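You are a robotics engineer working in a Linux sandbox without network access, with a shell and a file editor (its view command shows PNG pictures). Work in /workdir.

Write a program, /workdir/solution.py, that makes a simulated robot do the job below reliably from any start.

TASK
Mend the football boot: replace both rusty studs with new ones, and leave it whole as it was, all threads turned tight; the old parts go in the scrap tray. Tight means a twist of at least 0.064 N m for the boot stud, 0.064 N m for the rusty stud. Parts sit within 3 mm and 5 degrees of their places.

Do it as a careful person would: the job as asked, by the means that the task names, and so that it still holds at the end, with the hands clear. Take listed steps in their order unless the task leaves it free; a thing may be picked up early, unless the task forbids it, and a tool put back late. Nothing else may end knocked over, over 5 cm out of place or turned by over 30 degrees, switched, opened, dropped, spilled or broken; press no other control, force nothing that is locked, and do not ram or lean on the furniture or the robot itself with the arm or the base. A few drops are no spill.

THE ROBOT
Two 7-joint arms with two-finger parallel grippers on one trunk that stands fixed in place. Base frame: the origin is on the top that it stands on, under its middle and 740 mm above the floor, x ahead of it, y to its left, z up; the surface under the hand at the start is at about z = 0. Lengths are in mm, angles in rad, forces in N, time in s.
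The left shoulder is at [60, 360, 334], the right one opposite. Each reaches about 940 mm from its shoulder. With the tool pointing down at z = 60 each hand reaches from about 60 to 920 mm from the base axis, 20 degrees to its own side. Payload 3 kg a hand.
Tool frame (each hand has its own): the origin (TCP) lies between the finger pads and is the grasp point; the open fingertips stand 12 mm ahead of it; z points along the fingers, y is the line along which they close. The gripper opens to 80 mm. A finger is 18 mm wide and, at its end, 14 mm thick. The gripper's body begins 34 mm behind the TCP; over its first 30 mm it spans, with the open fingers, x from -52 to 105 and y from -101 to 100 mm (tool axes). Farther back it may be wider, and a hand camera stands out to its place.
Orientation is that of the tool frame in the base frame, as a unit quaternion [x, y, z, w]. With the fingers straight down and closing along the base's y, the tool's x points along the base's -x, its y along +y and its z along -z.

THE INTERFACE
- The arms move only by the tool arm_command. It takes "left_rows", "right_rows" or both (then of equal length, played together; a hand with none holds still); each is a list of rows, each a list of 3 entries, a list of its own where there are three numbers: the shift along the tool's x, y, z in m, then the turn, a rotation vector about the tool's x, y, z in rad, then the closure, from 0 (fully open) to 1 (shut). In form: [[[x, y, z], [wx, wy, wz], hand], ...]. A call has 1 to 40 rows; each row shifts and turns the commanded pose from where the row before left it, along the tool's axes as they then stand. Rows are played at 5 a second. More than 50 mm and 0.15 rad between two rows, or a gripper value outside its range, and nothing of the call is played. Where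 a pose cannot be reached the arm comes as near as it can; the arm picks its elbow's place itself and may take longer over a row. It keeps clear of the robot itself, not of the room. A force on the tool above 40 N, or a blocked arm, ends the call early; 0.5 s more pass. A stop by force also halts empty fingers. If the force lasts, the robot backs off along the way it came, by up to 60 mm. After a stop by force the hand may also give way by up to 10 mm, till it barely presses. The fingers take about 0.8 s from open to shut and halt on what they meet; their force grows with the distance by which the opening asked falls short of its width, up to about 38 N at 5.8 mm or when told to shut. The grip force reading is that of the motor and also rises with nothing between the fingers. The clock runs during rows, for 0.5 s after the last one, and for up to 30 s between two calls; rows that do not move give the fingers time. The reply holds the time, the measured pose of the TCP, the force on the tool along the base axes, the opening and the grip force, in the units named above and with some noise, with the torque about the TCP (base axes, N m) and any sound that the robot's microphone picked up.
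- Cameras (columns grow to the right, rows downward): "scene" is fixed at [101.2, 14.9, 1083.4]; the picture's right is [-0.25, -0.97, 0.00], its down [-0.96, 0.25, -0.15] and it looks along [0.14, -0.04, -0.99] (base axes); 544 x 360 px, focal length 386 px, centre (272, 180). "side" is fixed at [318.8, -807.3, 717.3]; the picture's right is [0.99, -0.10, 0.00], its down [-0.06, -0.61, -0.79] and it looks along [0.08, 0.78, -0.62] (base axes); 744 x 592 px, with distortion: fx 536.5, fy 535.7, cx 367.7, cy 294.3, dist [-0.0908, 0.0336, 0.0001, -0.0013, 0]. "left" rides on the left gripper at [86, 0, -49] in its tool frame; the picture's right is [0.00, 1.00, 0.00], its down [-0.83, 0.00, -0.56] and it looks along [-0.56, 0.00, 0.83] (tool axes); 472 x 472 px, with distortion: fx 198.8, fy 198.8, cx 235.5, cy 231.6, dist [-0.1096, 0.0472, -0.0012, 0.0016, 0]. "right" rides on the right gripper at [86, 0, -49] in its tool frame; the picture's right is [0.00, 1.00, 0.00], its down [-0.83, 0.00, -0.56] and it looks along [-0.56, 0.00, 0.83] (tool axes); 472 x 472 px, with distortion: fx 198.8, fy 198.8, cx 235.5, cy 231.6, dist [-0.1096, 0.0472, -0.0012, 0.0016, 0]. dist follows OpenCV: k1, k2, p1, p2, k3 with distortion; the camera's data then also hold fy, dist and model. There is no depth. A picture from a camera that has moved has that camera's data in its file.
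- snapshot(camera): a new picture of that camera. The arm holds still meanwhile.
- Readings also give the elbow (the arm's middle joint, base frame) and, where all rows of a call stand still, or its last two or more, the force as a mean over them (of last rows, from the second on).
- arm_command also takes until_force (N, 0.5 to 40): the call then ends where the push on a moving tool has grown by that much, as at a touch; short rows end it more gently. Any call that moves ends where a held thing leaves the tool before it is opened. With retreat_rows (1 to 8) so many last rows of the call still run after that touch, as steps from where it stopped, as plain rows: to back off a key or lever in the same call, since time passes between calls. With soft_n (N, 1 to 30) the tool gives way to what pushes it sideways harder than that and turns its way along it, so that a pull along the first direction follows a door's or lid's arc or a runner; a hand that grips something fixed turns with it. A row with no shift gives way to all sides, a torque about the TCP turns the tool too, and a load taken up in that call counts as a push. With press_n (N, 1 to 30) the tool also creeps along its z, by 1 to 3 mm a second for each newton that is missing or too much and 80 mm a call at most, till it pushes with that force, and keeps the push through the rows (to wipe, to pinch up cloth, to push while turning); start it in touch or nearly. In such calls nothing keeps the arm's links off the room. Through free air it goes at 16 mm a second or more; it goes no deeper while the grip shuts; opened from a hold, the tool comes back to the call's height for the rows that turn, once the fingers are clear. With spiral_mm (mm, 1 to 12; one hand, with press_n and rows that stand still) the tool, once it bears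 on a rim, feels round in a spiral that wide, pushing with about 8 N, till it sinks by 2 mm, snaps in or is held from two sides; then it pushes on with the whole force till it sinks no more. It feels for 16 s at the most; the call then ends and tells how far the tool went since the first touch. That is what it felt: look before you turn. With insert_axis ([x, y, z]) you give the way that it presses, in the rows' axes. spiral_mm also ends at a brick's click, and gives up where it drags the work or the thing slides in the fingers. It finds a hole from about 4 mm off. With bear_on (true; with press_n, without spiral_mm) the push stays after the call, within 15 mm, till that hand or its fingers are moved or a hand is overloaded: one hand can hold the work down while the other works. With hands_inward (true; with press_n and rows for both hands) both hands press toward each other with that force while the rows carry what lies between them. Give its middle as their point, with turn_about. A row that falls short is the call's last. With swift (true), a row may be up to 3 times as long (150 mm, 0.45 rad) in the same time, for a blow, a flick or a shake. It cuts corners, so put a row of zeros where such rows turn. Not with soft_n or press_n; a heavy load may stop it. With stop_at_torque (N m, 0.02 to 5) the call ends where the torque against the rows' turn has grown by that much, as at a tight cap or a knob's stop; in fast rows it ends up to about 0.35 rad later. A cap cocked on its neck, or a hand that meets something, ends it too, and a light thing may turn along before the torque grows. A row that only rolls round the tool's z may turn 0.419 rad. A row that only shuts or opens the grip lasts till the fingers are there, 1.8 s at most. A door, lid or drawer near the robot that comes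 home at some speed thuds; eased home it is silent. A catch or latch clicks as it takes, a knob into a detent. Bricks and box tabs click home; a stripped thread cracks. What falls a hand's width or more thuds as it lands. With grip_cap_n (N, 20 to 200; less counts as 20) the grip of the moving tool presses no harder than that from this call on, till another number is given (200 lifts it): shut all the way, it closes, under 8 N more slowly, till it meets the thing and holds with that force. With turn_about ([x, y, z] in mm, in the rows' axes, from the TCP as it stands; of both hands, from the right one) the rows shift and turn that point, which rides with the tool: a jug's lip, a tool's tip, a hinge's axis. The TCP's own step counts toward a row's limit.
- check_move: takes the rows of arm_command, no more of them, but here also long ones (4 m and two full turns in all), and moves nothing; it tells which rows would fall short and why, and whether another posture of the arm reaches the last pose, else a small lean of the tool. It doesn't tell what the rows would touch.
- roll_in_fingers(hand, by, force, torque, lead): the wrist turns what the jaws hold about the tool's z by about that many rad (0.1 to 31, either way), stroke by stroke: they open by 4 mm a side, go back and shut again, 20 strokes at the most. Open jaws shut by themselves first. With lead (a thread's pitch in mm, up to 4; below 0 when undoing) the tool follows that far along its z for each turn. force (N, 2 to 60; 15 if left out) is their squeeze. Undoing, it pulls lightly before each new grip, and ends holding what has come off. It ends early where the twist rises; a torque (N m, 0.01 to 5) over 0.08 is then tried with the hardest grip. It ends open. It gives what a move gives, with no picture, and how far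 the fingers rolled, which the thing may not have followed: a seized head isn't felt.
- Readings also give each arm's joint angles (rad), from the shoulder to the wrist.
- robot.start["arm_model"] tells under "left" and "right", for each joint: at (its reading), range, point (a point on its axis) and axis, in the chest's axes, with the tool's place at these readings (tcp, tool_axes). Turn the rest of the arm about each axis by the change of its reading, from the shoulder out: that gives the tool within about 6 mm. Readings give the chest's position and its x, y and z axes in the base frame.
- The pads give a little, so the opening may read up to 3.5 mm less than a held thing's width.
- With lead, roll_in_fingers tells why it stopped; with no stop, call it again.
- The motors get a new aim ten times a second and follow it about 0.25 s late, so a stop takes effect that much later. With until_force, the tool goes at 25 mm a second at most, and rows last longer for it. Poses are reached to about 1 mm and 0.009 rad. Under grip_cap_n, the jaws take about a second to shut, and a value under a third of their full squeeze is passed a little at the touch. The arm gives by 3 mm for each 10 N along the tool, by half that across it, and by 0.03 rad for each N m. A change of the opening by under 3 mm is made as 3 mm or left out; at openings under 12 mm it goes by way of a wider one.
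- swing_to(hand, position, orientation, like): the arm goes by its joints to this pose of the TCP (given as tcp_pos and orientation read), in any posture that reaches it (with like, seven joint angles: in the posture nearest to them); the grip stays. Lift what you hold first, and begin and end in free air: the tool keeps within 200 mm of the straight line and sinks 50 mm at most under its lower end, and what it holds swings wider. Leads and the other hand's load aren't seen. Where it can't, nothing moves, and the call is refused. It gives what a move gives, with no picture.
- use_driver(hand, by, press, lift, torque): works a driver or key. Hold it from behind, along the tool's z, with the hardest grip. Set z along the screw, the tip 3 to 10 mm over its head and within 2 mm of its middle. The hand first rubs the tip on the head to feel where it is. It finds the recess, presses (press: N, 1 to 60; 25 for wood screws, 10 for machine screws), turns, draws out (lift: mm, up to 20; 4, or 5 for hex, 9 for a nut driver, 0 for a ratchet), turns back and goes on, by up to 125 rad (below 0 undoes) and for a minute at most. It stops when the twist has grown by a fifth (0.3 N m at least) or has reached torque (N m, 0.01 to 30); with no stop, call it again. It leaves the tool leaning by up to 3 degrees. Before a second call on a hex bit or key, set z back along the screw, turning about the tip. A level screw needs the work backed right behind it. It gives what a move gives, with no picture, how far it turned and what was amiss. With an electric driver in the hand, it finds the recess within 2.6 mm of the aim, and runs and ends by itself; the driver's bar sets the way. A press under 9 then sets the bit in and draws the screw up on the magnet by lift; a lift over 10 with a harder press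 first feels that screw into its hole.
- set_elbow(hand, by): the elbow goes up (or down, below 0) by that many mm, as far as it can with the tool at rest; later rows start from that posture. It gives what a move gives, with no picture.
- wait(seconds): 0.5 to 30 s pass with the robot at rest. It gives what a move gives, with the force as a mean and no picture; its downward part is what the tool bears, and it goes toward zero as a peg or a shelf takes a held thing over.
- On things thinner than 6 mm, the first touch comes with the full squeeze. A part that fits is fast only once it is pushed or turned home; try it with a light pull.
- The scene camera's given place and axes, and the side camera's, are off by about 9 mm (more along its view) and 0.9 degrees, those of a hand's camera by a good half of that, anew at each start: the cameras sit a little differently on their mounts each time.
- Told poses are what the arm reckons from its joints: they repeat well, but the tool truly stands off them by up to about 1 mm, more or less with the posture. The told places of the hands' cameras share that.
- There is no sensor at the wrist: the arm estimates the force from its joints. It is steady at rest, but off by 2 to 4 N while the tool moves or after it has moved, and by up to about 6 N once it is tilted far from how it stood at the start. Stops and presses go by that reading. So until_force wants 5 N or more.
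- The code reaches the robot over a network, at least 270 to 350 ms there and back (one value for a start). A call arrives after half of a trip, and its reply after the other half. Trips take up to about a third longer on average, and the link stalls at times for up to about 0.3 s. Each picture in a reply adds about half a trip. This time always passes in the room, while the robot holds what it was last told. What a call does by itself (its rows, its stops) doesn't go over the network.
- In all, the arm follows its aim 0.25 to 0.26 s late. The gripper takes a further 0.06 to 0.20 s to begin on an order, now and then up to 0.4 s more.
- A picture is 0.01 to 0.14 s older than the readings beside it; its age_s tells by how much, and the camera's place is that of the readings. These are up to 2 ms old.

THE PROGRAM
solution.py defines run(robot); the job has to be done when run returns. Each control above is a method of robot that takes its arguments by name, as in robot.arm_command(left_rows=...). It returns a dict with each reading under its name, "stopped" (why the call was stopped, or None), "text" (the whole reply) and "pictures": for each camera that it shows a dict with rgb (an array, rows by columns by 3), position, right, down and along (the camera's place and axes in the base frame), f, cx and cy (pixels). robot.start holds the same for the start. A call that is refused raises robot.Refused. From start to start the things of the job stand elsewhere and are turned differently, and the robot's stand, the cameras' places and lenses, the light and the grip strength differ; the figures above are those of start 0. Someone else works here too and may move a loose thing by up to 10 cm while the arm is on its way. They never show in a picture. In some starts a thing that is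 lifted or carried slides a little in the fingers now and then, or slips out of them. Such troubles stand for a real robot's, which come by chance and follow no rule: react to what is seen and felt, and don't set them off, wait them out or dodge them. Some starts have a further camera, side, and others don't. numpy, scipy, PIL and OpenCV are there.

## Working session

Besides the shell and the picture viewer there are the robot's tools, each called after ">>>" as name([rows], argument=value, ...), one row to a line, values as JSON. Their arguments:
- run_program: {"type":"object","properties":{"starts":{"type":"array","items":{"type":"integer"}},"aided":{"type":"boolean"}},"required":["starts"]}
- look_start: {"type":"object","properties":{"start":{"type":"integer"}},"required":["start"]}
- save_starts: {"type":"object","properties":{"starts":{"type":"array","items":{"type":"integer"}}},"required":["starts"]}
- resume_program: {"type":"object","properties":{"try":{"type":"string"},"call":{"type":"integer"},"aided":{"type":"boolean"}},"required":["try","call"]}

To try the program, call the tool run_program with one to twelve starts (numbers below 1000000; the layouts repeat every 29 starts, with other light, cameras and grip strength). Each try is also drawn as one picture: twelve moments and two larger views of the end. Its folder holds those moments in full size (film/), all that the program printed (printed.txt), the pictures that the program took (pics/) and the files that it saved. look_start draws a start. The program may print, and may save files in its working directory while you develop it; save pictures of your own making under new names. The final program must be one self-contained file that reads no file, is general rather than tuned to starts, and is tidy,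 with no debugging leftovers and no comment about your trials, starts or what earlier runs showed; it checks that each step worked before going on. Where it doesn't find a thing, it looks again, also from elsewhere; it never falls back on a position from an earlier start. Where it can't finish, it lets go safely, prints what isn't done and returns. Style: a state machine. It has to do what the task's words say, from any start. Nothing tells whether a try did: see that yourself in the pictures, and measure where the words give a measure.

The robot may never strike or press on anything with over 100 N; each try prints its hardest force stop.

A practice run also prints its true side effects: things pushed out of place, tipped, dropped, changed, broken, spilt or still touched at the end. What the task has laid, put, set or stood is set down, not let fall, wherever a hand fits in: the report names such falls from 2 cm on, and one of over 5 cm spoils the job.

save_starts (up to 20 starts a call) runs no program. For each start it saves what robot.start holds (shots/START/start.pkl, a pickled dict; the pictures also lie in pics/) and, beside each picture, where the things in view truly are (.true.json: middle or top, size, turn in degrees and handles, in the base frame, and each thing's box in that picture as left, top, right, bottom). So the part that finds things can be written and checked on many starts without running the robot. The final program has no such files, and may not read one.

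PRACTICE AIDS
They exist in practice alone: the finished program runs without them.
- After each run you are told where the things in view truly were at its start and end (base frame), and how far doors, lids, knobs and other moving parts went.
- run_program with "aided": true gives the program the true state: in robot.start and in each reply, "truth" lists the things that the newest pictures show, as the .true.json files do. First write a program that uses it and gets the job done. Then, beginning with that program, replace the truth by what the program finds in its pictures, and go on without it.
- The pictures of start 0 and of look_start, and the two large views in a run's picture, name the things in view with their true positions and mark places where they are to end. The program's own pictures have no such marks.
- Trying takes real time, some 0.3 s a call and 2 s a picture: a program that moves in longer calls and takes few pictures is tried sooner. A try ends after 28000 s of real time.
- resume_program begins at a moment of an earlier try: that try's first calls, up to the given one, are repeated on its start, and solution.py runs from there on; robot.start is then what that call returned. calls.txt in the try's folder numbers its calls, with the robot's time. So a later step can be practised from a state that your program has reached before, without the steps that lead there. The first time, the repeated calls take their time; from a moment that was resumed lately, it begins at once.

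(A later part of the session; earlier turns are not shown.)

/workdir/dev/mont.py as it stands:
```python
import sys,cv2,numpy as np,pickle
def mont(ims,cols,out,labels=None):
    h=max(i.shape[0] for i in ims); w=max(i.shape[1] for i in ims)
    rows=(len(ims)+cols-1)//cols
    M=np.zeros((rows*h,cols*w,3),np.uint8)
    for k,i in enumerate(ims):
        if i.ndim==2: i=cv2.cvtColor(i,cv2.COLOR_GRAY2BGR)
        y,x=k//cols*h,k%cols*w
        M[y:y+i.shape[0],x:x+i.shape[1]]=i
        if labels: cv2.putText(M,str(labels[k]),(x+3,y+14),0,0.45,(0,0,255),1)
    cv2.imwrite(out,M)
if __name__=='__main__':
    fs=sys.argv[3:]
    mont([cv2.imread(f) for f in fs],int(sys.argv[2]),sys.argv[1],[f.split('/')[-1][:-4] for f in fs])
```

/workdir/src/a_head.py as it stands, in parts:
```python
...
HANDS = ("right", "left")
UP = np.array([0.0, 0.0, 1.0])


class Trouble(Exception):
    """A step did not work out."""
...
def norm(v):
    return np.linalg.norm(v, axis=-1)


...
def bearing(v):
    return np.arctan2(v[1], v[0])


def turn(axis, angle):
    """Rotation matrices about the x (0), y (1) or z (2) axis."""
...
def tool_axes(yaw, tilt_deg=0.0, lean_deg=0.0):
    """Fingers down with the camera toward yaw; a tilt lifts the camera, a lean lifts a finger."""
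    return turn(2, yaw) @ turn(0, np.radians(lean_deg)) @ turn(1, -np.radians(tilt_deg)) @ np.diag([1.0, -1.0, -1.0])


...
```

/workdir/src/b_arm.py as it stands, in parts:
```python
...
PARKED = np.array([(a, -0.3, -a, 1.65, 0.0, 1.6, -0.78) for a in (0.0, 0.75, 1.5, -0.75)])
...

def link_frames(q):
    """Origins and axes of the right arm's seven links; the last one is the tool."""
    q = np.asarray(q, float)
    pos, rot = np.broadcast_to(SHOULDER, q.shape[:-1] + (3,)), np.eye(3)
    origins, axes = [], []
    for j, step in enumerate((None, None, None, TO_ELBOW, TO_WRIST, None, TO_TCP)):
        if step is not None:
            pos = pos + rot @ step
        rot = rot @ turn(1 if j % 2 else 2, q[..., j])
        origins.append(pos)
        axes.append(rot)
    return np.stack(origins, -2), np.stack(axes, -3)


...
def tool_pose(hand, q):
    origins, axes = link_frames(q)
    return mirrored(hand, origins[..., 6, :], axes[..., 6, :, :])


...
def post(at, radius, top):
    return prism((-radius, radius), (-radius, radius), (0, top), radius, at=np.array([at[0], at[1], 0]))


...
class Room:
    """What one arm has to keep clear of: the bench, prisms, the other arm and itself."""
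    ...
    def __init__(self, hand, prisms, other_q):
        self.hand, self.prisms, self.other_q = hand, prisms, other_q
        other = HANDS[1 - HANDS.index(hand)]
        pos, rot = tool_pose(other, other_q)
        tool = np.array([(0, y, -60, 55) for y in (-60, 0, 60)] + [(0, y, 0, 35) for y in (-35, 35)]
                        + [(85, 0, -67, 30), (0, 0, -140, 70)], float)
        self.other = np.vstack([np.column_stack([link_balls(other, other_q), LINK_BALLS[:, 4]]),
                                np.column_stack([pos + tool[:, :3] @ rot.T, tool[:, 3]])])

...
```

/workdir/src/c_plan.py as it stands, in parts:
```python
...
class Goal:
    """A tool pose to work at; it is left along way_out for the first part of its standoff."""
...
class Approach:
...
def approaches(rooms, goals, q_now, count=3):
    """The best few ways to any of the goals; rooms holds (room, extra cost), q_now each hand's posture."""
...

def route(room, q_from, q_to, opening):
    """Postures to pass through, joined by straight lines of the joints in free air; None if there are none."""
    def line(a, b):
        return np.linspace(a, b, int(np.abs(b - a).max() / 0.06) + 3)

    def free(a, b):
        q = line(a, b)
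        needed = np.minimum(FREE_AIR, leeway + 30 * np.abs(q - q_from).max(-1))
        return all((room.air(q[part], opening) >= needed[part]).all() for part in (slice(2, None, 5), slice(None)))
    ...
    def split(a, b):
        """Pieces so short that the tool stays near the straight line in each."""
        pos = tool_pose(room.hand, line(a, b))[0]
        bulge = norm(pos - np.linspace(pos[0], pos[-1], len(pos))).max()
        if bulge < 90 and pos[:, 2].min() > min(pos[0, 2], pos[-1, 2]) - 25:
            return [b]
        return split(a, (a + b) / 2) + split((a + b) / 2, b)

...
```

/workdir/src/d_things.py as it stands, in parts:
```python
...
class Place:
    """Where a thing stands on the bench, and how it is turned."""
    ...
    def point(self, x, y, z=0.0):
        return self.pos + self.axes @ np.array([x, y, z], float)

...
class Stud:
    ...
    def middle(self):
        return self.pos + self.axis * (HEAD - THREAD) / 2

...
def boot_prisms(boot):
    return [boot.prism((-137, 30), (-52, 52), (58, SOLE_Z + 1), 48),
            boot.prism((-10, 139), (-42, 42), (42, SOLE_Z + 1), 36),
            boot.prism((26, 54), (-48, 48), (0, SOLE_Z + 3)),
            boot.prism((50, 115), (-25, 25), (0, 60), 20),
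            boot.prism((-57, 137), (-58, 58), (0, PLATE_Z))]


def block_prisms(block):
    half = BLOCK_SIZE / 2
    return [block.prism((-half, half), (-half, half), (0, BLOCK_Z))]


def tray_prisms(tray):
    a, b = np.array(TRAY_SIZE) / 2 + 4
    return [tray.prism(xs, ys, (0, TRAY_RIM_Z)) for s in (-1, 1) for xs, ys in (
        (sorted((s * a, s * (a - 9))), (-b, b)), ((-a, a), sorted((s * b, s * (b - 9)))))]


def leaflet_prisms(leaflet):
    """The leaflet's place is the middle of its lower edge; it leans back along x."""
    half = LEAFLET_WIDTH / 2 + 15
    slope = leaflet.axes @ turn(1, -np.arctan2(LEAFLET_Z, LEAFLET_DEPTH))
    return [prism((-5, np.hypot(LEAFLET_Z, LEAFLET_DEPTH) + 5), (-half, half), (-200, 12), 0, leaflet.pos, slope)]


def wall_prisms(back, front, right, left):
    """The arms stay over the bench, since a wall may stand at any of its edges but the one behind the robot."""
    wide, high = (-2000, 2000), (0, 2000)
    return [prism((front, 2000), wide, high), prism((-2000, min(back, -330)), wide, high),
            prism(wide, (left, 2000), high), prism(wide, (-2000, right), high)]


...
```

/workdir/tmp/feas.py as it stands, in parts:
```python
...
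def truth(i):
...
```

View /workdir/start0/pics/000_side.png

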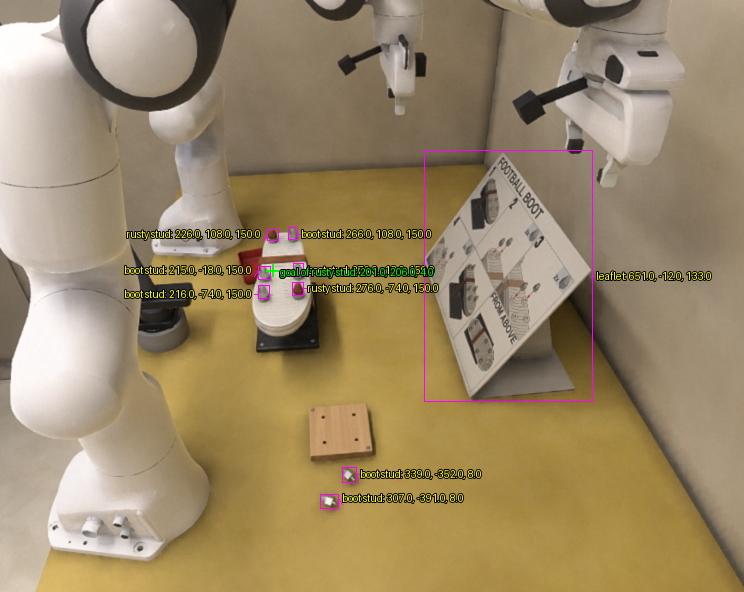

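View /workdir/start0/pics/000_scene.png

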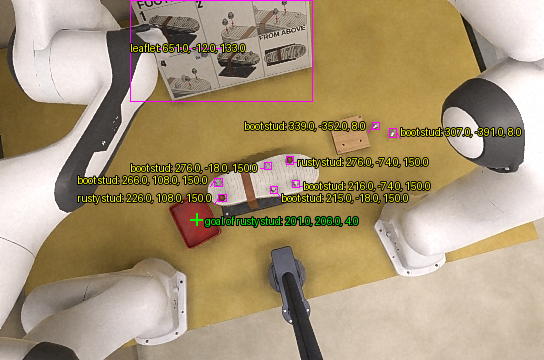

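```bash
cd /workdir; cat > tmp/t.py <<'E'
import sys; sys.argv=['x']
exec(open('tmp/feas.py').read())
for i in range(29):
    boot,tray,leaf,studs,r,walls=truth(i)
    print(i,'boot',boot.pos[:2].round(),'tray',tray.pos[:2].round(),'leaf',None if leaf is None else leaf.pos[:2].round(),[ (tuple(s.middle.round().astype(int).tolist()),'rel',tuple((s.middle-boot.pos)[:2].round().astype(int).tolist()),int(np.degrees(bearing(s.axis)))) for s in studs])
E
python3 tmp/t.py; python3 dev/mont.py tmp/m.png 3 shots/{1,2,3,5,6,9,12,19,13}/pics/000_scene.png; ls shots/1/pics
```

```text
0 boot [246.   0.] tray [201. 206.] leaf [555. -12.] [((307, -391, 8), 'rel', (61, -391), 152), ((339, -352, 8), 'rel', (93, -352), 126)]
1 boot [196.  50.] tray [265. 351.] leaf [396. -75.] [((152, -180, 8), 'rel', (-44, -230), -3), ((117, -65, 8), 'rel', (-79, -115), 114)]
2 boot [246. 200.] tray [368. 431.] leaf [496. 142.] [((149, 166, 8), 'rel', (-97, -34), 93), ((165, 123, 8), 'rel', (-81, -77), -44)]
3 boot [ 246. -100.] tray [278. 187.] leaf [ 514. -198.] [((186, -232, 8), 'rel', (-60, -132), -24), ((367, -163, 8), 'rel', (121, -63), -142)]
4 boot [246. 100.] tray [428. 312.] leaf [470.  -6.] [((356, -88, 8), 'rel', (110, -188), 6), ((236, -204, 8), 'rel', (-10, -304), -42)]
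5 boot [246.   0.] tray [248. 274.] leaf [475. 159.] [((125, -35, 8), 'rel', (-121, -35), -99), ((138, -112, 8), 'rel', (-108, -112), -55)]
6 boot [196.   0.] tray [350. 258.] leaf [432.  96.] [((247, 81, 20), 'rel', (51, 81), -37), ((364, -266, 8), 'rel', (168, -266), 61)]
7 boot [246.   0.] tray [229. 250.] leaf [563.  66.] [((333, 22, 8), 'rel', (87, 22), -38), ((232, -265, 8), 'rel', (-14, -265), -119)]
8 boot [ 246. -100.] tray [430. 169.] leaf [596. -79.] [((387, -247, 8), 'rel', (141, -147), 172), ((119, -114, 8), 'rel', (-127, -14), 6)]
9 boot [246.   0.] tray [211. 280.] leaf [487.  16.] [((159, -42, 8), 'rel', (-87, -42), 79), ((303, -192, 8), 'rel', (57, -192), 33)]
10 boot [246.   0.] tray [317. 323.] leaf [571.  56.] [((229, -347, 8), 'rel', (-17, -347), 37), ((339, -198, 8), 'rel', (93, -198), -44)]
11 boot [246.   0.] tray [316. 326.] leaf [519. 108.] [((333, -208, 8), 'rel', (87, -208), -99), ((390, -288, 8), 'rel', (144, -288), -52)]
12 boot [ 246. -100.] tray [287. 218.] leaf [ 454. -186.] [((308, -210, 8), 'rel', (62, -110), 129), ((164, -155, 8), 'rel', (-82, -55), 165)]
13 boot [246.   0.] tray [262. 337.] leaf [505.   4.] [((239, -341, 8), 'rel', (-7, -341), -76), ((141, -76, 8), 'rel', (-105, -76), -100)]
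14 boot [246. -50.] tray [284. 266.] leaf [574.  16.] [((214, -217, 8), 'rel', (-32, -167), -146), ((397, -296, 8), 'rel', (151, -246), -103)]
15 boot [246. 100.] tray [327. 338.] leaf [459.  31.] [((370, -264, 8), 'rel', (124, -364), -55), ((177, -93, 8), 'rel', (-69, -193), 117)]
16 boot [254.   0.] tray [ 349. -210.] leaf None [((215, 144, 8), 'rel', (-39, 144), 158), ((282, 166, 8), 'rel', (28, 166), -176)]
17 boot [246.  50.] tray [361. 249.] leaf [574.  86.] [((334, 38, 8), 'rel', (88, -12), -50), ((275, -124, 8), 'rel', (29, -174), 91)]
18 boot [246.   0.] tray [413. 308.] leaf [520.   5.] [((348, -48, 8), 'rel', (102, -48), -16), ((360, -196, 8), 'rel', (114, -196), 90)]
19 boot [246.   0.] tray [438. 266.] leaf [489. -48.] [((370, 22, 8), 'rel', (124, 22), -66), ((156, -35, 8), 'rel', (-90, -35), 18)]
20 boot [ 246. -100.] tray [162. 103.] leaf [461. -68.] [((385, -452, 8), 'rel', (139, -352), -80), ((371, -108, 8), 'rel', (125, -8), 93)]
21 boot [ 246. -200.] tray [245.  68.] leaf None [((225, -484, 8), 'rel', (-21, -284), 47), ((154, -189, 8), 'rel', (-92, 11), 74)]
22 boot [246.   0.] tray [399. 270.] leaf [568.  31.] [((315, -349, 8), 'rel', (69, -349), 6), ((358, -339, 8), 'rel', (112, -339), 101)]
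23 boot [246. 100.] tray [323. 336.] leaf [469.  -1.] [((386, 8, 8), 'rel', (140, -92), -153), ((208, -167, 8), 'rel', (-38, -267), 68)]
24 boot [246. -50.] tray [419. 170.] leaf [581. -96.] [((372, -137, 8), 'rel', (126, -87), 61), ((318, -240, 8), 'rel', (72, -190), -66)]
25 boot [196. -50.] tray [268. 200.] leaf [408.  76.] [((182, -272, 8), 'rel', (-14, -222), 22), ((313, -191, 8), 'rel', (117, -141), 116)]
26 boot [146. -50.] tray [284. 259.] leaf [436. -83.] [((256, -207, 8), 'rel', (110, -157), -55), ((293, -323, 8), 'rel', (147, -273), 106)]
27 boot [246. 100.] tray [398.  37.] leaf [514.  37.] [((245, -175, 8), 'rel', (-1, -275), 96), ((210, -184, 8), 'rel', (-36, -284), 114)]
28 boot [246.   0.] tray [252. 303.] leaf [ 536. -135.] [((334, -31, 8), 'rel', (88, -31), -130), ((387, -271, 13), 'rel', (141, -271), -64)]
000_left.json
000_left.png
000_left.true.json
000_right.json
000_right.png
000_right.true.json
000_scene.json
000_scene.png
000_scene.true.json
000_side.json
000_side.png
000_side.true.json
```

View /workdir/tmp/m.png

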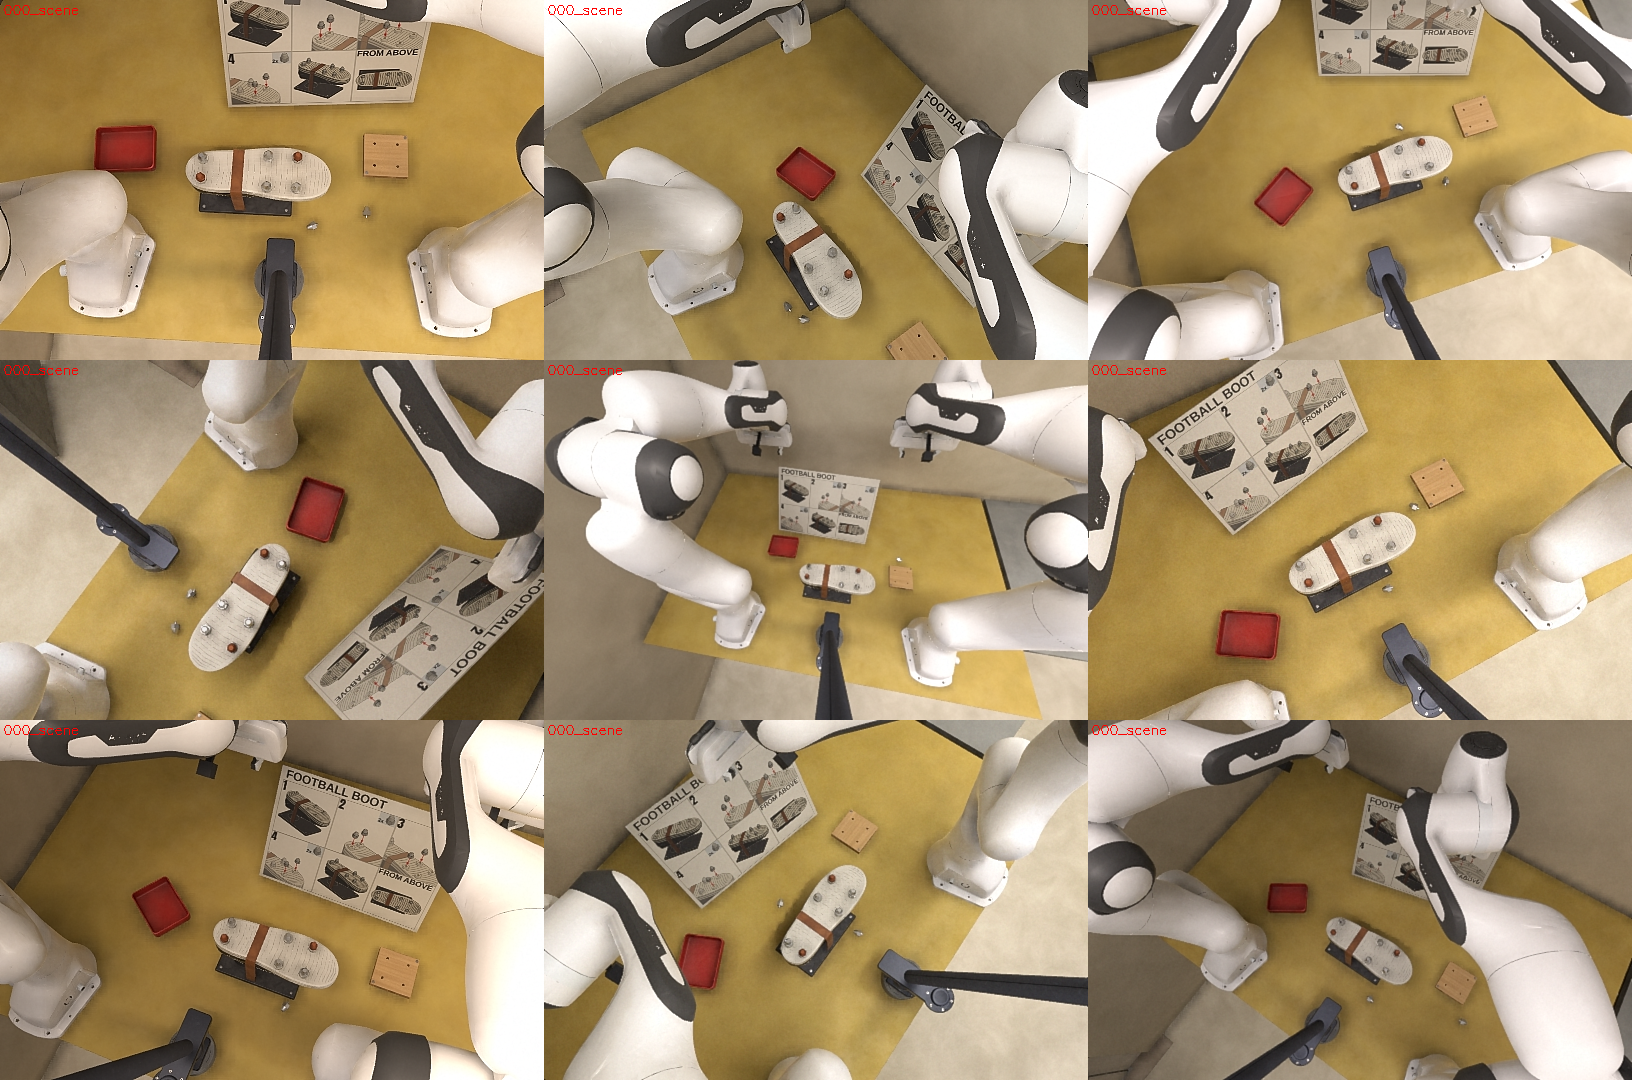

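```bash
cd /workdir; ls runs/*/ runs/*/pics | head -150; cat dev/e2.py dev/e3.py
```

```text
runs/002_start1/:
pics

runs/002_start1/pics:
000_left.json
000_left.png
000_right.json
000_right.png
000_scene.json
000_scene.png
000_side.json
000_side.png

runs/004_start0/:
calls.txt
film
film.png
pics
printed.txt
s01.pkl
solution.py

runs/004_start0/pics:
000_left.json
000_left.png
000_right.json
000_right.png
000_scene.json
000_scene.png
000_side.json
000_side.png
004_right.json
004_right.png

runs/005_start0/:
calls.txt
film
film.png
pics
printed.txt
s01.pkl
s02.pkl
s03.pkl
s04.pkl
s05.pkl
s06.pkl
s07.pkl
s08.pkl
s09.pkl
s10.pkl
solution.py

runs/005_start0/pics:
000_left.json
000_left.png
000_right.json
000_right.png
000_scene.json
000_scene.png
000_side.json
000_side.png
003_right.json
003_right.png
006_right.json
006_right.png
009_right.json
009_right.png
011_right.json
011_right.png
013_right.json
013_right.png
017_right.json
017_right.png
019_right.json
019_right.png
022_right.json
022_right.png
026_side.json
026_side.png
027_scene.json
027_scene.png

runs/006_start0/:
calls.txt
film
film.png
pics
printed.txt
s01.pkl
s02.pkl
s03.pkl
s04.pkl
s05.pkl
s06.pkl
s07.pkl
s08.pkl
s09.pkl
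solution.py

runs/006_start0/pics:
000_left.json
000_left.png
000_right.json
000_right.png
000_scene.json
000_scene.png
000_side.json
000_side.png
004_left.json
004_left.png
007_left.json
007_left.png
011_left.json
011_left.png
016_left.json
016_left.png
017_right.json
017_right.png
025_right.json
025_right.png
028_right.json
028_right.png
031_right.json
031_right.png
034_right.json
034_right.png

runs/007_start0/:
calls.txt
film
film.png
pics
printed.txt
s01.pkl
s02.pkl
s03.pkl
s04.pkl
s05.pkl
s06.pkl
s07.pkl
s08.pkl
s09.pkl
s10.pkl
s11.pkl
s12.pkl
solution.py

runs/007_start0/pics:
000_left.json
000_left.png
def short(r,h='right'):
    t=[l for l in r['text'].split('\n') if not l.startswith(('left_','chest','right_'))]
    print('   ',t,r[h+'_tcp_pos'],r[h+'_width'],r[h+'_force'],r[h+'_torque'],r[h+'_joint angles'][6])
def tr(r):
    print([ (t['name'],t['centre'],t['yaw'],t['tilt'],t['foot_top_z']) for t in r['truth'] if t['name']=='rusty stud'])
def run(robot):
    b=Bot(robot); h='right'
    b.move(h,[420,-100,380],down(180))
    b.setgrip(h,30)
    p,R=campose([400,-100,440],260,[0,-1,0],[0,0,1])
    print(p,R)
    try:
        r=b.call('swing_to',hand='left',position=p.tolist(),orientation=Rot.from_matrix(R).as_quat().tolist()); short(r,'left')
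    except robot.Refused as e: print(e)
    b.snap('left')
    b.move(h,[420,-100,380],down(90)); b.snap('left')
    b.move(h,[420,-100,380],down(180))
    b.move(h,[420,-100,380],down(270)); b.snap('left')
    b.move(h,[420,-100,380],down(180))
    b.move(h,[420,-100,380],frame([1,0,-1],[-1,0,0])); 
    b.move(h,[450,-100,380],frame([1,0,-.3],[-1,0,0])); b.snap('left'); b.snap(h)
    b.move(h,[420,-100,380],down(180))
    b.call('swing_to',hand='left',position=[450,350,400],orientation=[0,1,0,0])
    b.move(h,[276,-74,230],down(180))
    b.move(h,[276,-74,180],down(180),step=15)
    b.move(h,[276,-74,157],down(180),step=5,until_force=6); tr(b.snap(h))
    r=b.call('roll_in_fingers',hand=h,by=-6.28,force=15,lead=-0.8); short(r); tr(b.snap(h))
    for i in range(3):
        r=b.call('roll_in_fingers',hand=h,by=-20,force=15,lead=-0.8); short(r); tr(b.snap(h))
        if r[h+'_width']<19: break
def short(r,h='right'):
    t=[l for l in r['text'].split('\n') if not l.startswith(('left_','chest','right_','left j','right j'))]
    print('   ',t,r[h+'_tcp_pos'],r[h+'_width'],r[h+'_force'],r[h+'_torque'],r[h+'_joint angles'])
def goto(b,h,p,R):
    Q=ik(h,p,R)
    if not len(Q): print('no ik',p); return False
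    q0=np.array(b.last[h+'_joint angles'])
    m=np.minimum(Q-QLO,QHI-Q).min(1); c,r=spheres(h,Q)
    cost=np.abs(Q-q0).sum(1)*0.1-np.minimum(m,.4)*5-np.minimum((c[:,8:,2]-r[8:]).min(1),230)/50
    for i in np.argsort(cost)[:12:3]:
        try:
            r=b.call('swing_to',hand=h,position=list(map(float,p)),orientation=Rot.from_matrix(R).as_quat().tolist(),like=Q[i].tolist())
            print('goto',np.round(Q[i],2)); short(r,h); return True
        except b.r.Refused as e: print('refused',np.round(p),np.round(Q[i],2),e)
    return False
def run(robot):
    b=Bot(robot); h='right'
    b.move(h,[450,-100,380],down(180))
    b.setgrip(h,30)
    p,R=campose([430,-100,440],280,[0,-1,0],[0,0,-1]); goto(b,'left',p,R); b.snap('left')
    b.move(h,[450,-100,380],down(270)); b.snap('left')
    b.move(h,[450,-100,380],down(0)); b.snap('left')
    b.move(h,[450,-100,380],down(270));
    b.move(h,[450,-100,380],down(180))
    b.move(h,[450,-100,380],down(90)); b.snap('left')
    b.move(h,[450,-100,380],down(180))
    goto(b,'left',[450,400,400],down(180))
    b.setgrip(h,80)
    for tgt,d,look in(([246,-20,80],270,[-1,.55,-.1]),([246,-20,80],300,[-.3,1,-.15]),([246,0,80],220,[-1,0,-.2]),([30,0,80],260,[-1,.3,-1.2]),([651,-12,133],250,[1,0,-.9])):
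        p,R=campose(tgt,d,look,[0,0,-1]); print(p)
        if goto(b,h,[p[0],p[1],max(p[2],330)],R):
            b.move(h,p,R,step=15,until_force=10); b.snap(h); b.move(h,[p[0],p[1],max(p[2],330)],R)
    goto(b,h,[450,-400,400],down(180)); h='left'
    for tgt,d,look in(([246,40,80],270,[-1,-.55,-.1]),([246,20,80],300,[-.35,-1,-.15]),([30,0,80],330,[-1,-1,-.5])):
        p,R=campose(tgt,d,look,[0,0,-1]); print(p)
        if goto(b,h,[p[0],p[1],max(p[2],330)],R):
            b.move(h,p,R,step=15,until_force=10); b.snap(h); b.move(h,[p[0],p[1],max(p[2],330)],R)
```

```bash
cd /workdir; ls runs/007_start0/pics/*.png; python3 dev/mont.py tmp/m.png 4 $(ls runs/007_start0/pics/*.png | grep -v 000_)
```

```text
runs/007_start0/pics/000_left.png
runs/007_start0/pics/000_right.png
runs/007_start0/pics/000_scene.png
runs/007_start0/pics/000_side.png
runs/007_start0/pics/005_left.png
runs/007_start0/pics/007_left.png
runs/007_start0/pics/010_left.png
runs/007_start0/pics/015_left.png
runs/007_start0/pics/024_right.png
runs/007_start0/pics/030_right.png
runs/007_start0/pics/035_right.png
runs/007_start0/pics/040_right.png
runs/007_start0/pics/046_right.png
runs/007_start0/pics/053_left.png
runs/007_start0/pics/058_left.png
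runs/007_start0/pics/064_left.png
```

View /workdir/tmp/m.png

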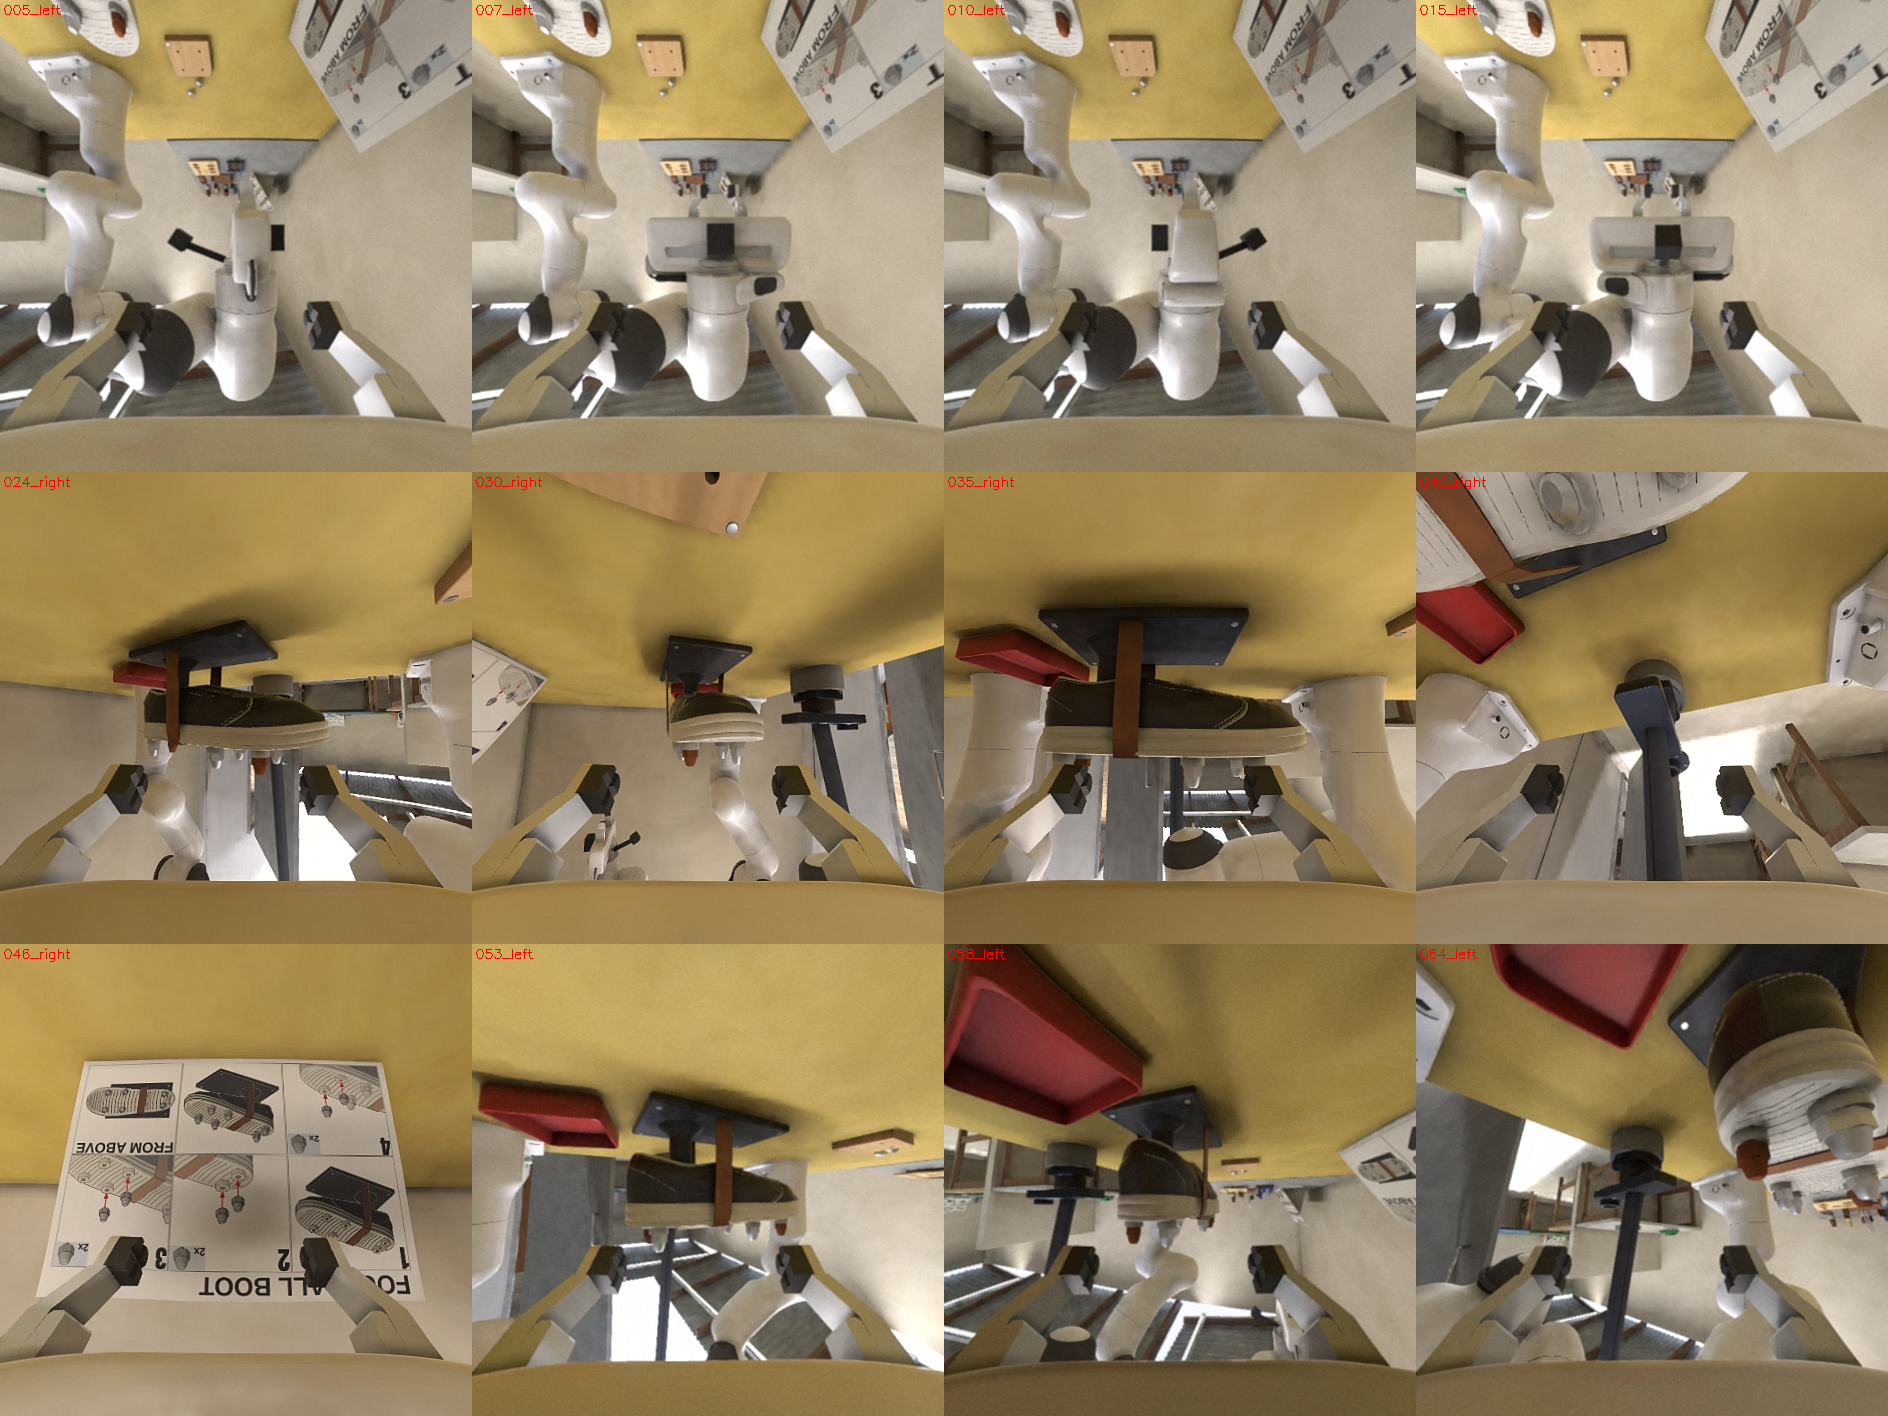

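```bash
cd /workdir; cat > src/e_body.py <<'E'
# ---------------------------------------------------------------- moving

FULL_OPENING = 80.0
BRISK, CAREFUL, GENTLE = 12.0, 5.0, 2.0     # mm in a row


class Body:
    """The two arms: their latest readings, and the ways to move them."""

    def __init__(self, robot):
        self.robot, self.readings = robot, robot.start
        self.opening = {hand: self.width(hand) for hand in HANDS}
        self.way_back = {hand: [] for hand in HANDS}

    def order(self, control, **arguments):
        self.readings = getattr(self.robot, control)(**arguments)
        return self.readings["stopped"]

    def pose(self, hand):
        return (np.array(self.readings[hand + "_tcp_pos"], float),
                Rotation.from_quat(self.readings[hand + "_orientation"]).as_matrix())

    def q(self, hand):
        return np.array(self.readings[hand + "_joint angles"], float)

    def width(self, hand):
        return self.readings[hand + "_width"]

    def play(self, hand, steps, **options):
        """Plays (shift, turn) steps with the present opening; tells why they were stopped, if they were."""
        closure = float(np.clip(1 - self.opening[hand] / FULL_OPENING, 0, 1))
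        rows = [[(np.array(shift) / 1000).tolist(), np.array(twist, float).tolist(), closure] for shift, twist in steps]
        for first in range(0, len(rows), 40):
            stopped = self.order("arm_command", **{hand + "_rows": rows[first:first + 40]}, **options)
            if stopped:
                return stopped
        return None

    def grip(self, hand, opening, **options):
        self.opening[hand] = opening
        self.play(hand, [STILL], **options)
        return self.width(hand)

    def glide(self, hand, poses, pace, **options):
        """Goes through the poses on straight lines."""
        pos, rot = self.pose(hand)
        steps = []
        for to_pos, to_rot in poses:
            twist = Rotation.from_matrix(rot.T @ to_rot).as_rotvec()
            count = int(max(norm(to_pos - pos), 120 * norm(twist)) / pace) + 1
            for i in range(count):
                axes = rot @ Rotation.from_rotvec(twist * i / count).as_matrix()
                steps.append(((to_pos - pos) @ axes / count, twist / count))
            pos, rot = to_pos, to_rot
        return self.play(hand, steps, **options)

    def feel_along(self, hand, poses, pace=CAREFUL, force=10):
        """Goes through the poses unless something is in the way; tells whether it got to the end.
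        A stop counts as a touch once it comes again at the same place."""
        poses, last_stop = list(poses), None
        for _ in range(8):
            if not self.glide(hand, poses, pace, until_force=force):
                break
            here = self.pose(hand)[0]
            if last_stop is not None and norm(here - last_stop) < 2:
                break
            last_stop = here
            while len(poses) > 1 and norm(poses[1][0] - here) < norm(poses[1][0] - poses[0][0]) + 2:
                poses.pop(0)
        return norm(self.pose(hand)[0] - poses[-1][0]) < 2.5

    def swing(self, room, q, opening):
        """Takes the arm to a posture through free air; tells whether it got there."""
        hand = room.hand
        if np.abs(q - self.q(hand)).max() < 0.02:
            return True
        vias = route(room, self.q(hand), q, opening)
        for via in vias or []:
            pos, rot = tool_pose(hand, via)
            try:
                stopped = self.order("swing_to", hand=hand, position=pos.tolist(), like=via.tolist(),
                                     orientation=Rotation.from_matrix(rot).as_quat().tolist())
            except self.robot.Refused:
                return False
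            if stopped or np.abs(via - self.q(hand)).max() > 0.5:
                return False
        return vias is not None

    def back_out(self, hand):
        """Leaves the way it came."""
        here = self.pose(hand)[0]
        path, self.way_back[hand] = self.way_back[hand], []
        if path:
            nearest = int(np.argmin([norm(pos - here) for pos, _ in path]))
            if not self.feel_along(hand, path[min(nearest + 1, len(path) - 1):], force=15):
                raise Trouble(f"the {hand} hand is caught on something")

    def go_near(self, goals, prisms, hands=HANDS, short=2):
        """Takes one of the hands to the best goal that it can reach, but for the last few steps."""
        for hand in HANDS:
            self.back_out(hand)
        for approach in ways_to(goals, prisms, hands, {hand: self.q(hand) for hand in HANDS}):
            hand, opening = approach.room.hand, approach.goal.opening
            other = other_hand(hand)
            if not self.swing(Room(other, prisms, self.q(hand)), approach.room.other_q, self.width(other)):
                continue
            if self.opening[hand] > 0 and abs(self.opening[hand] - opening) > 1:
                self.grip(hand, opening)
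            if not self.swing(approach.room, approach.q, opening):
                continue
            path = approach.path[:max(len(approach.path) - short, 1)]
            self.way_back[hand] = approach.path[::-1]
            if len(path) == 1 or self.feel_along(hand, path[1:]):
                return hand, approach
            self.back_out(hand)
        raise Trouble("there is no way to get there")
E
python3 - <<'E'
import re
s=open('src/a_head.py').read()
s=s.replace('UP = np.array([0.0, 0.0, 1.0])\n','UP = np.array([0.0, 0.0, 1.0])\nSTILL = ((0, 0, 0), (0, 0, 0))\n')
open('src/a_head.py','w').write(s)
s=open('src/b_arm.py').read()
s=s.replace('def link_frames(q):','def other_hand(hand):\n    return HANDS[1 - HANDS.index(hand)]\n\n\ndef link_frames(q):')
s=s.replace('other = HANDS[1 - HANDS.index(hand)]','other = other_hand(hand)')
open('src/b_arm.py','w').write(s)
s=open('src/c_plan.py').read()
s=s.replace('def route(room','''def ways_to(goals, prisms, hands, q_now):
    """Approaches in the order in which to try them. The idle arm rests in whichever posture leaves most room."""
    found = approaches([(Room(hand, prisms, PARKED[0]), 0.0) for hand in hands], goals, q_now)
    if not found or found[0].cost > 4:
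        found += approaches([(Room(hand, prisms, q), 0.3) for hand in hands for q in PARKED[1:]], goals, q_now)
    return sorted(found, key=lambda approach: approach.cost)


def route(room''')
open('src/c_plan.py','w').write(s)
E
cat > dev/log.py <<'E'

# ======== dev logging
import pickle, time
np.set_printoptions(precision=2, suppress=True, linewidth=200)
class Logged:
    def __init__(s, robot):
        s.r=robot; s.start=robot.start; s.Refused=robot.Refused; s.n=0; s.last=robot.start; s.truth=robot.start.get('truth'); s.quiet=False
    def __getattr__(s, name):
        def f(**k):
            s.n+=1
            try: r=getattr(s.r,name)(**k)
            except s.Refused as e:
                print(f'[{s.n}] {name} REFUSED',str(e)[:200]); raise
            if name=='snapshot':
                s.truth=r.get('truth')
                pickle.dump({**{a:b for a,b in s.last.items() if a!='arm_model'},**r},open(f's{s.n:03d}.pkl','wb'))
                print(f'[{s.n}] snap',k['camera']); return r
            if name=='check_move': return r
            s.last=r
            h=k.get('hand') or ('left' if 'left_rows' in k else 'right')
            extra=[l for l in r['text'].split('\n') if l.strip() and not l.startswith(('left_','chest','right_','left j','right j','time'))]
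            opt={a:b for a,b in k.items() if a not in('hand','left_rows','right_rows','position','orientation','like')}
            n=len(k.get(h+'_rows',[])) or ''
            dq='dq %.2f'%np.abs(np.array(k['like'])-r[h+'_joint angles']).max() if 'like' in k else ''
            if not s.quiet or extra: print(f'[{s.n}] t{r["time"]:.0f} {name[:5]} {h[0]} {n} {opt or ""} ->',r[h+'_tcp_pos'],'w',r[h+'_width'],'F',r[h+'_force'],dq,*extra)
            return r
        return f
def true_studs(truth):
    out=[]
    for t in truth:
        if 'stud' in t['name']:
            R=turn(2,np.radians(t['yaw']))@turn(0,np.radians(t['tilt']))
            out.append(Stud(np.array(t['centre'],float)-R[:,2]*6.5,R,t['name']=='rusty stud'))
    return out
def show(robot,near,rad=40):
    print('   truth',[(t['name'][:5],t['centre'],t['yaw'],t['tilt'],t['foot_top_z']) for t in robot.truth if 'stud' in t['name'] and norm(np.array(t['centre'])-near)<rad])
E
cat > dev/b.sh <<'E'
#!/bin/bash
# usage: b.sh files...   (concatenates into solution.py)
cd /workdir; cat "$@" > solution.py; python3 -c "import ast;ast.parse(open('solution.py').read())"; wc -l solution.py
E
chmod +x dev/b.sh
cat > dev/l0.py <<'E'

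boot=Place(np.array([246.,0,0]),np.pi/2); tray=Place(np.array([201.,206,0]),0.); block=Place(np.array([328.,-278,0]),0.); leaf=Place(np.array([555.,-12,0]),0.)
seats=[boot.point(*s,SEAT_Z) for s in SEATS]
def fixed(skip=()):
    return (boot_prisms(boot)+tray_prisms(tray)+block_prisms(block)+leaflet_prisms(leaf)+wall_prisms(-54,866,-690,700)
      +[post(s,11,SEAT_Z) for s in seats]+[post(s,9,163) for i,s in enumerate(seats) if i not in skip])
E
cat > dev/e6.py <<'E'
def run(robot):
    global tray
    robot=Logged(robot); b=Body(robot)
    t=[t for t in robot.truth if t['name']=='scrap'][0]; tray=Place(np.array(t['top'])*[1,1,0.],np.radians(t['yaw'])); print(t)
    for k,i in enumerate((0,5)):
        seat=seats[i]
        h,a=b.go_near([Goal(seat+14*UP,tool_axes(y),opening=26.) for y in YAWS],fixed([0,5][:k+1])); print('cost',a.cost,a.q,len(a.path))
        robot.snapshot(camera=h)
        b.feel_along(h,a.path[-2:],GENTLE)
        for n in range(5):
            b.order('roll_in_fingers',hand=h,by=-25,force=15,lead=-0.8)
            if 'come off' in robot.last['text']: break
        b.opening[h]=0; b.grip(h,0)
        p,R=b.pose(h); b.feel_along(h,[(p+50*UP,R)]); b.way_back[h]=[]
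        robot.snapshot(camera=h); show(robot,b.pose(h)[0])
        h,a=b.go_near([Goal(tray.point(50*k-25,0,25),tool_axes(y),opening=26.) for y in YAWS],fixed([0,5][:k+1]),[h]); print('cost',a.cost,a.q,len(a.path))
        robot.snapshot(camera=h)
        b.feel_along(h,[(a.goal.pos-3*UP,a.goal.rot)],GENTLE,7)
        b.grip(h,26); b.back_out(h); robot.snapshot(camera=h); show(robot,a.goal.pos,80)
E
dev/b.sh src/[a-e]_*.py dev/log.py dev/l0.py dev/e6.py; cat shots/0/pics/000_scene.true.json | head -60
```

```text
756 solution.py
{"time_s": 0.0, "things": [{"name": "boot stud", "centre": [266.0, 108.0, 150.0], "size": [18.0, 16.0, 25.0], "yaw": -90.0, "tilt": 0, "foot_top_z": [137.0, 162.0], "box": [214, 178, 222, 186]}, {"name": "boot stud", "centre": [307.0, -391.0, 8.0], "size": [18.0, 16.0, 25.0], "yaw": -118.0, "tilt": 90, "foot_top_z": [0.0, 16.0], "box": [389, 128, 396, 137]}, {"name": "boot stud", "centre": [276.0, -18.0, 150.0], "size": [18.0, 16.0, 25.0], "yaw": -90.0, "tilt": 0, "foot_top_z": [137.0, 162.0], "box": [264, 162, 271, 169]}, {"name": "boot stud", "centre": [215.0, -18.0, 150.0], "size": [18.0, 16.0, 25.0], "yaw": -90.0, "tilt": 0, "foot_top_z": [137.0, 162.0], "box": [270, 186, 277, 193]}, {"name": "boot stud", "centre": [339.0, -352.0, 8.0], "size": [18.0, 16.0, 25.0], "yaw": -144.0, "tilt": 90, "foot_top_z": [0.0, 16.0], "box": [372, 122, 379, 129]}, {"name": "boot stud", "centre": [216.0, -74.0, 150.0], "size": [18.0, 16.0, 25.0], "yaw": -90.0, "tilt": 0, "foot_top_z": [137.0, 162.0], "box": [292, 180, 299, 187]}, {"name": "rusty stud", "centre": [226.0, 108.0, 150.0], "size": [18.0, 16.0, 25.0], "yaw": -90.0, "tilt": 0, "foot_top_z": [137.0, 162.0], "box": [218, 194, 226, 201]}, {"name": "rusty stud", "centre": [276.0, -74.0, 150.0], "size": [18.0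, 16.0, 25.0], "yaw": -90.0, "tilt": 0, "foot_top_z": [137.0, 162.0], "box": [286, 156, 293, 164]}, {"name": "scrap", "top": [201.0, 206.0, 4.0], "size": [124.0, 94.0], "yaw": -167.0}, {"name": "leaflet", "centre": [651.0, -12.0, 133.0], "size": [420.0, 193.0, 265.0], "yaw": -90.0, "tilt": 0, "foot_top_z": [0.0, 265.0], "box": [130, 0, 312, 101]}]}
```

>>> run_program(starts=[0], aided=true)

```text
start 0: the program crashed; ended at 214 s after 17 calls; force stops 0; side effects: fb rusty4 is still touched; picture: runs/010_start0/film.png
truly, at the start (base frame, mm): boot stud middle [266.0, 108.0, 150.0], turned -90.0 degrees; boot stud middle [307.0, -391.0, 8.0], turned -118.0 degrees; boot stud middle [276.0, -18.0, 150.0], turned -90.0 degrees; boot stud middle [215.0, -18.0, 150.0], turned -90.0 degrees; boot stud middle [339.0, -352.0, 8.0], turned -144.0 degrees; boot stud middle [216.0, -74.0, 150.0], turned -90.0 degrees; rusty stud middle [226.0, 108.0, 150.0], turned -90.0 degrees; rusty stud middle [276.0, -74.0, 150.0], turned -90.0 degrees; scrap top [201.0, 206.0, 4.0], turned -167.0 degrees; leaflet middle [651.0, -12.0, 133.0], turned -90.0 degrees
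truly, at the end (base frame, mm): boot stud middle [266.0, 108.0, 150.0], turned -90.0 degrees; boot stud middle [307.0, -391.0, 8.0], turned -118.0 degrees; boot stud middle [276.0, -18.0, 150.0], turned -90.0 degrees; boot stud middle [215.0, -18.0, 150.0], turned -90.0 degrees; boot stud middle [339.0, -352.0, 8.0], turned -144.0 degrees; boot stud middle [216.0, -74.0, 150.0], turned -90.0 degrees; rusty stud middle [226.0, 108.0, 150.0], turned -90.0 degrees; rusty stud middle [339.0, 265.0, 109.0], turned -66.0 degrees; scrap top [201.0, 206.0, 4.0], turned -167.0 degrees; scrap tray middle [201.0, 206.0, 14.0], turned -167.0 degrees; leaflet middle [651.0, -12.0, 133.0], turned -90.0 degrees
{'name': 'scrap', 'top': [201.0, 206.0, 4.0], 'size': [124.0, 94.0], 'yaw': -167.0}
[1] t2 swing r   -> [527.4, -360.1, 638.6] w 79.9 F [1.8, 2.5, -0.3] dq 0.01
[2] t4 arm_c l 1  -> [480.3, 211.4, 375.8] w 25.9 F [-0.3, 0.2, -0.3] 
[3] t6 swing l   -> [275.5, -74.9, 205.0] w 25.9 F [2.1, 0.9, 1.8] dq 0.13
[4] t8 arm_c l 6 {'until_force': 10} -> [276.6, -73.2, 181.7] w 25.9 F [-0.3, -0.3, 2.4] 
cost 2.3216467352005603 [ 1.12  0.   -0.01  2.43  0.    0.71 -0.72] 5
[5] snap left
[6] t13 arm_c l 14 {'until_force': 10} -> [275.4, -74.4, 157.3] w 25.9 F [1.4, 1.0, 2.2] 
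[7] t84 roll_ l  {'by': -25, 'force': 15, 'lead': -0.8} -> [275.7, -74.7, 159.0] w 27.4 F [-0.2, 0.1, 0.1]  fingers rolled: -15.027 strokes: 7
[8] t156 roll_ l  {'by': -25, 'force': 15, 'lead': -0.8} -> [276.3, -74.4, 160.7] w 25.5 F [-0.1, -0.2, -0.3]  fingers rolled: -15.533 strokes: 6
[9] t200 roll_ l  {'by': -25, 'force': 15, 'lead': -0.8} -> [276.1, -74.6, 167.7] w 15.5 F [0.4, 0.5, 0.0]  fingers rolled: -9.425 strokes: 4 stopped: it has come off its thread and is still held
[10] t201 arm_c l 1  -> [276.1, -74.6, 167.6] w 15.2 F [0.4, 0.5, 0.1] 
[11] t204 arm_c l 11 {'until_force': 10} -> [276.1, -73.8, 217.5] w 15.2 F [0.8, -0.3, -1.4] 
[12] snap left
   truth [('rusty', [276.0, -73.0, 210.0], 25.0, 2, [197.0, 223.0])]
[13] t207 swing l   -> [499.6, 112.9, 226.3] w 15.2 F [-1.2, -2.3, 1.9] dq 0.15
[14] t210 swing l   -> [531.1, 324.7, 207.1] w 15.2 F [-0.6, -1.3, 1.2] dq 0.13
[15] swing_to REFUSED it found no way there; nothing moved
[16] t213 swing l   -> [337.2, 265.5, 115.5] w 15.2 F [2.5, 0.3, 2.2] dq 0.04
[17] swing_to REFUSED it found no way there; nothing moved
Traceback (most recent call last):
  File "solution.py", line 753, in run
    h,a=b.go_near([Goal(tray.point(50*k-25,0,25),tool_axes(y),opening=26.) for y in YAWS],fixed([0,5][:k+1]),[h]); print('cost',a.cost,a.q,len(a.path))
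        ~~~~~~~~~^^^^^^^^^^^^^^^^^^^^^^^^^^^^^^^^^^^^^^^^^^^^^^^^^^^^^^^^^^^^^^^^^^^^^^^^^^^^^^^^^^^^^^^^^^^^^^^^
  File "solution.py", line 695, in go_near
    raise Trouble("there is no way to get there")
<run_path>.Trouble: there is no way to get there
```

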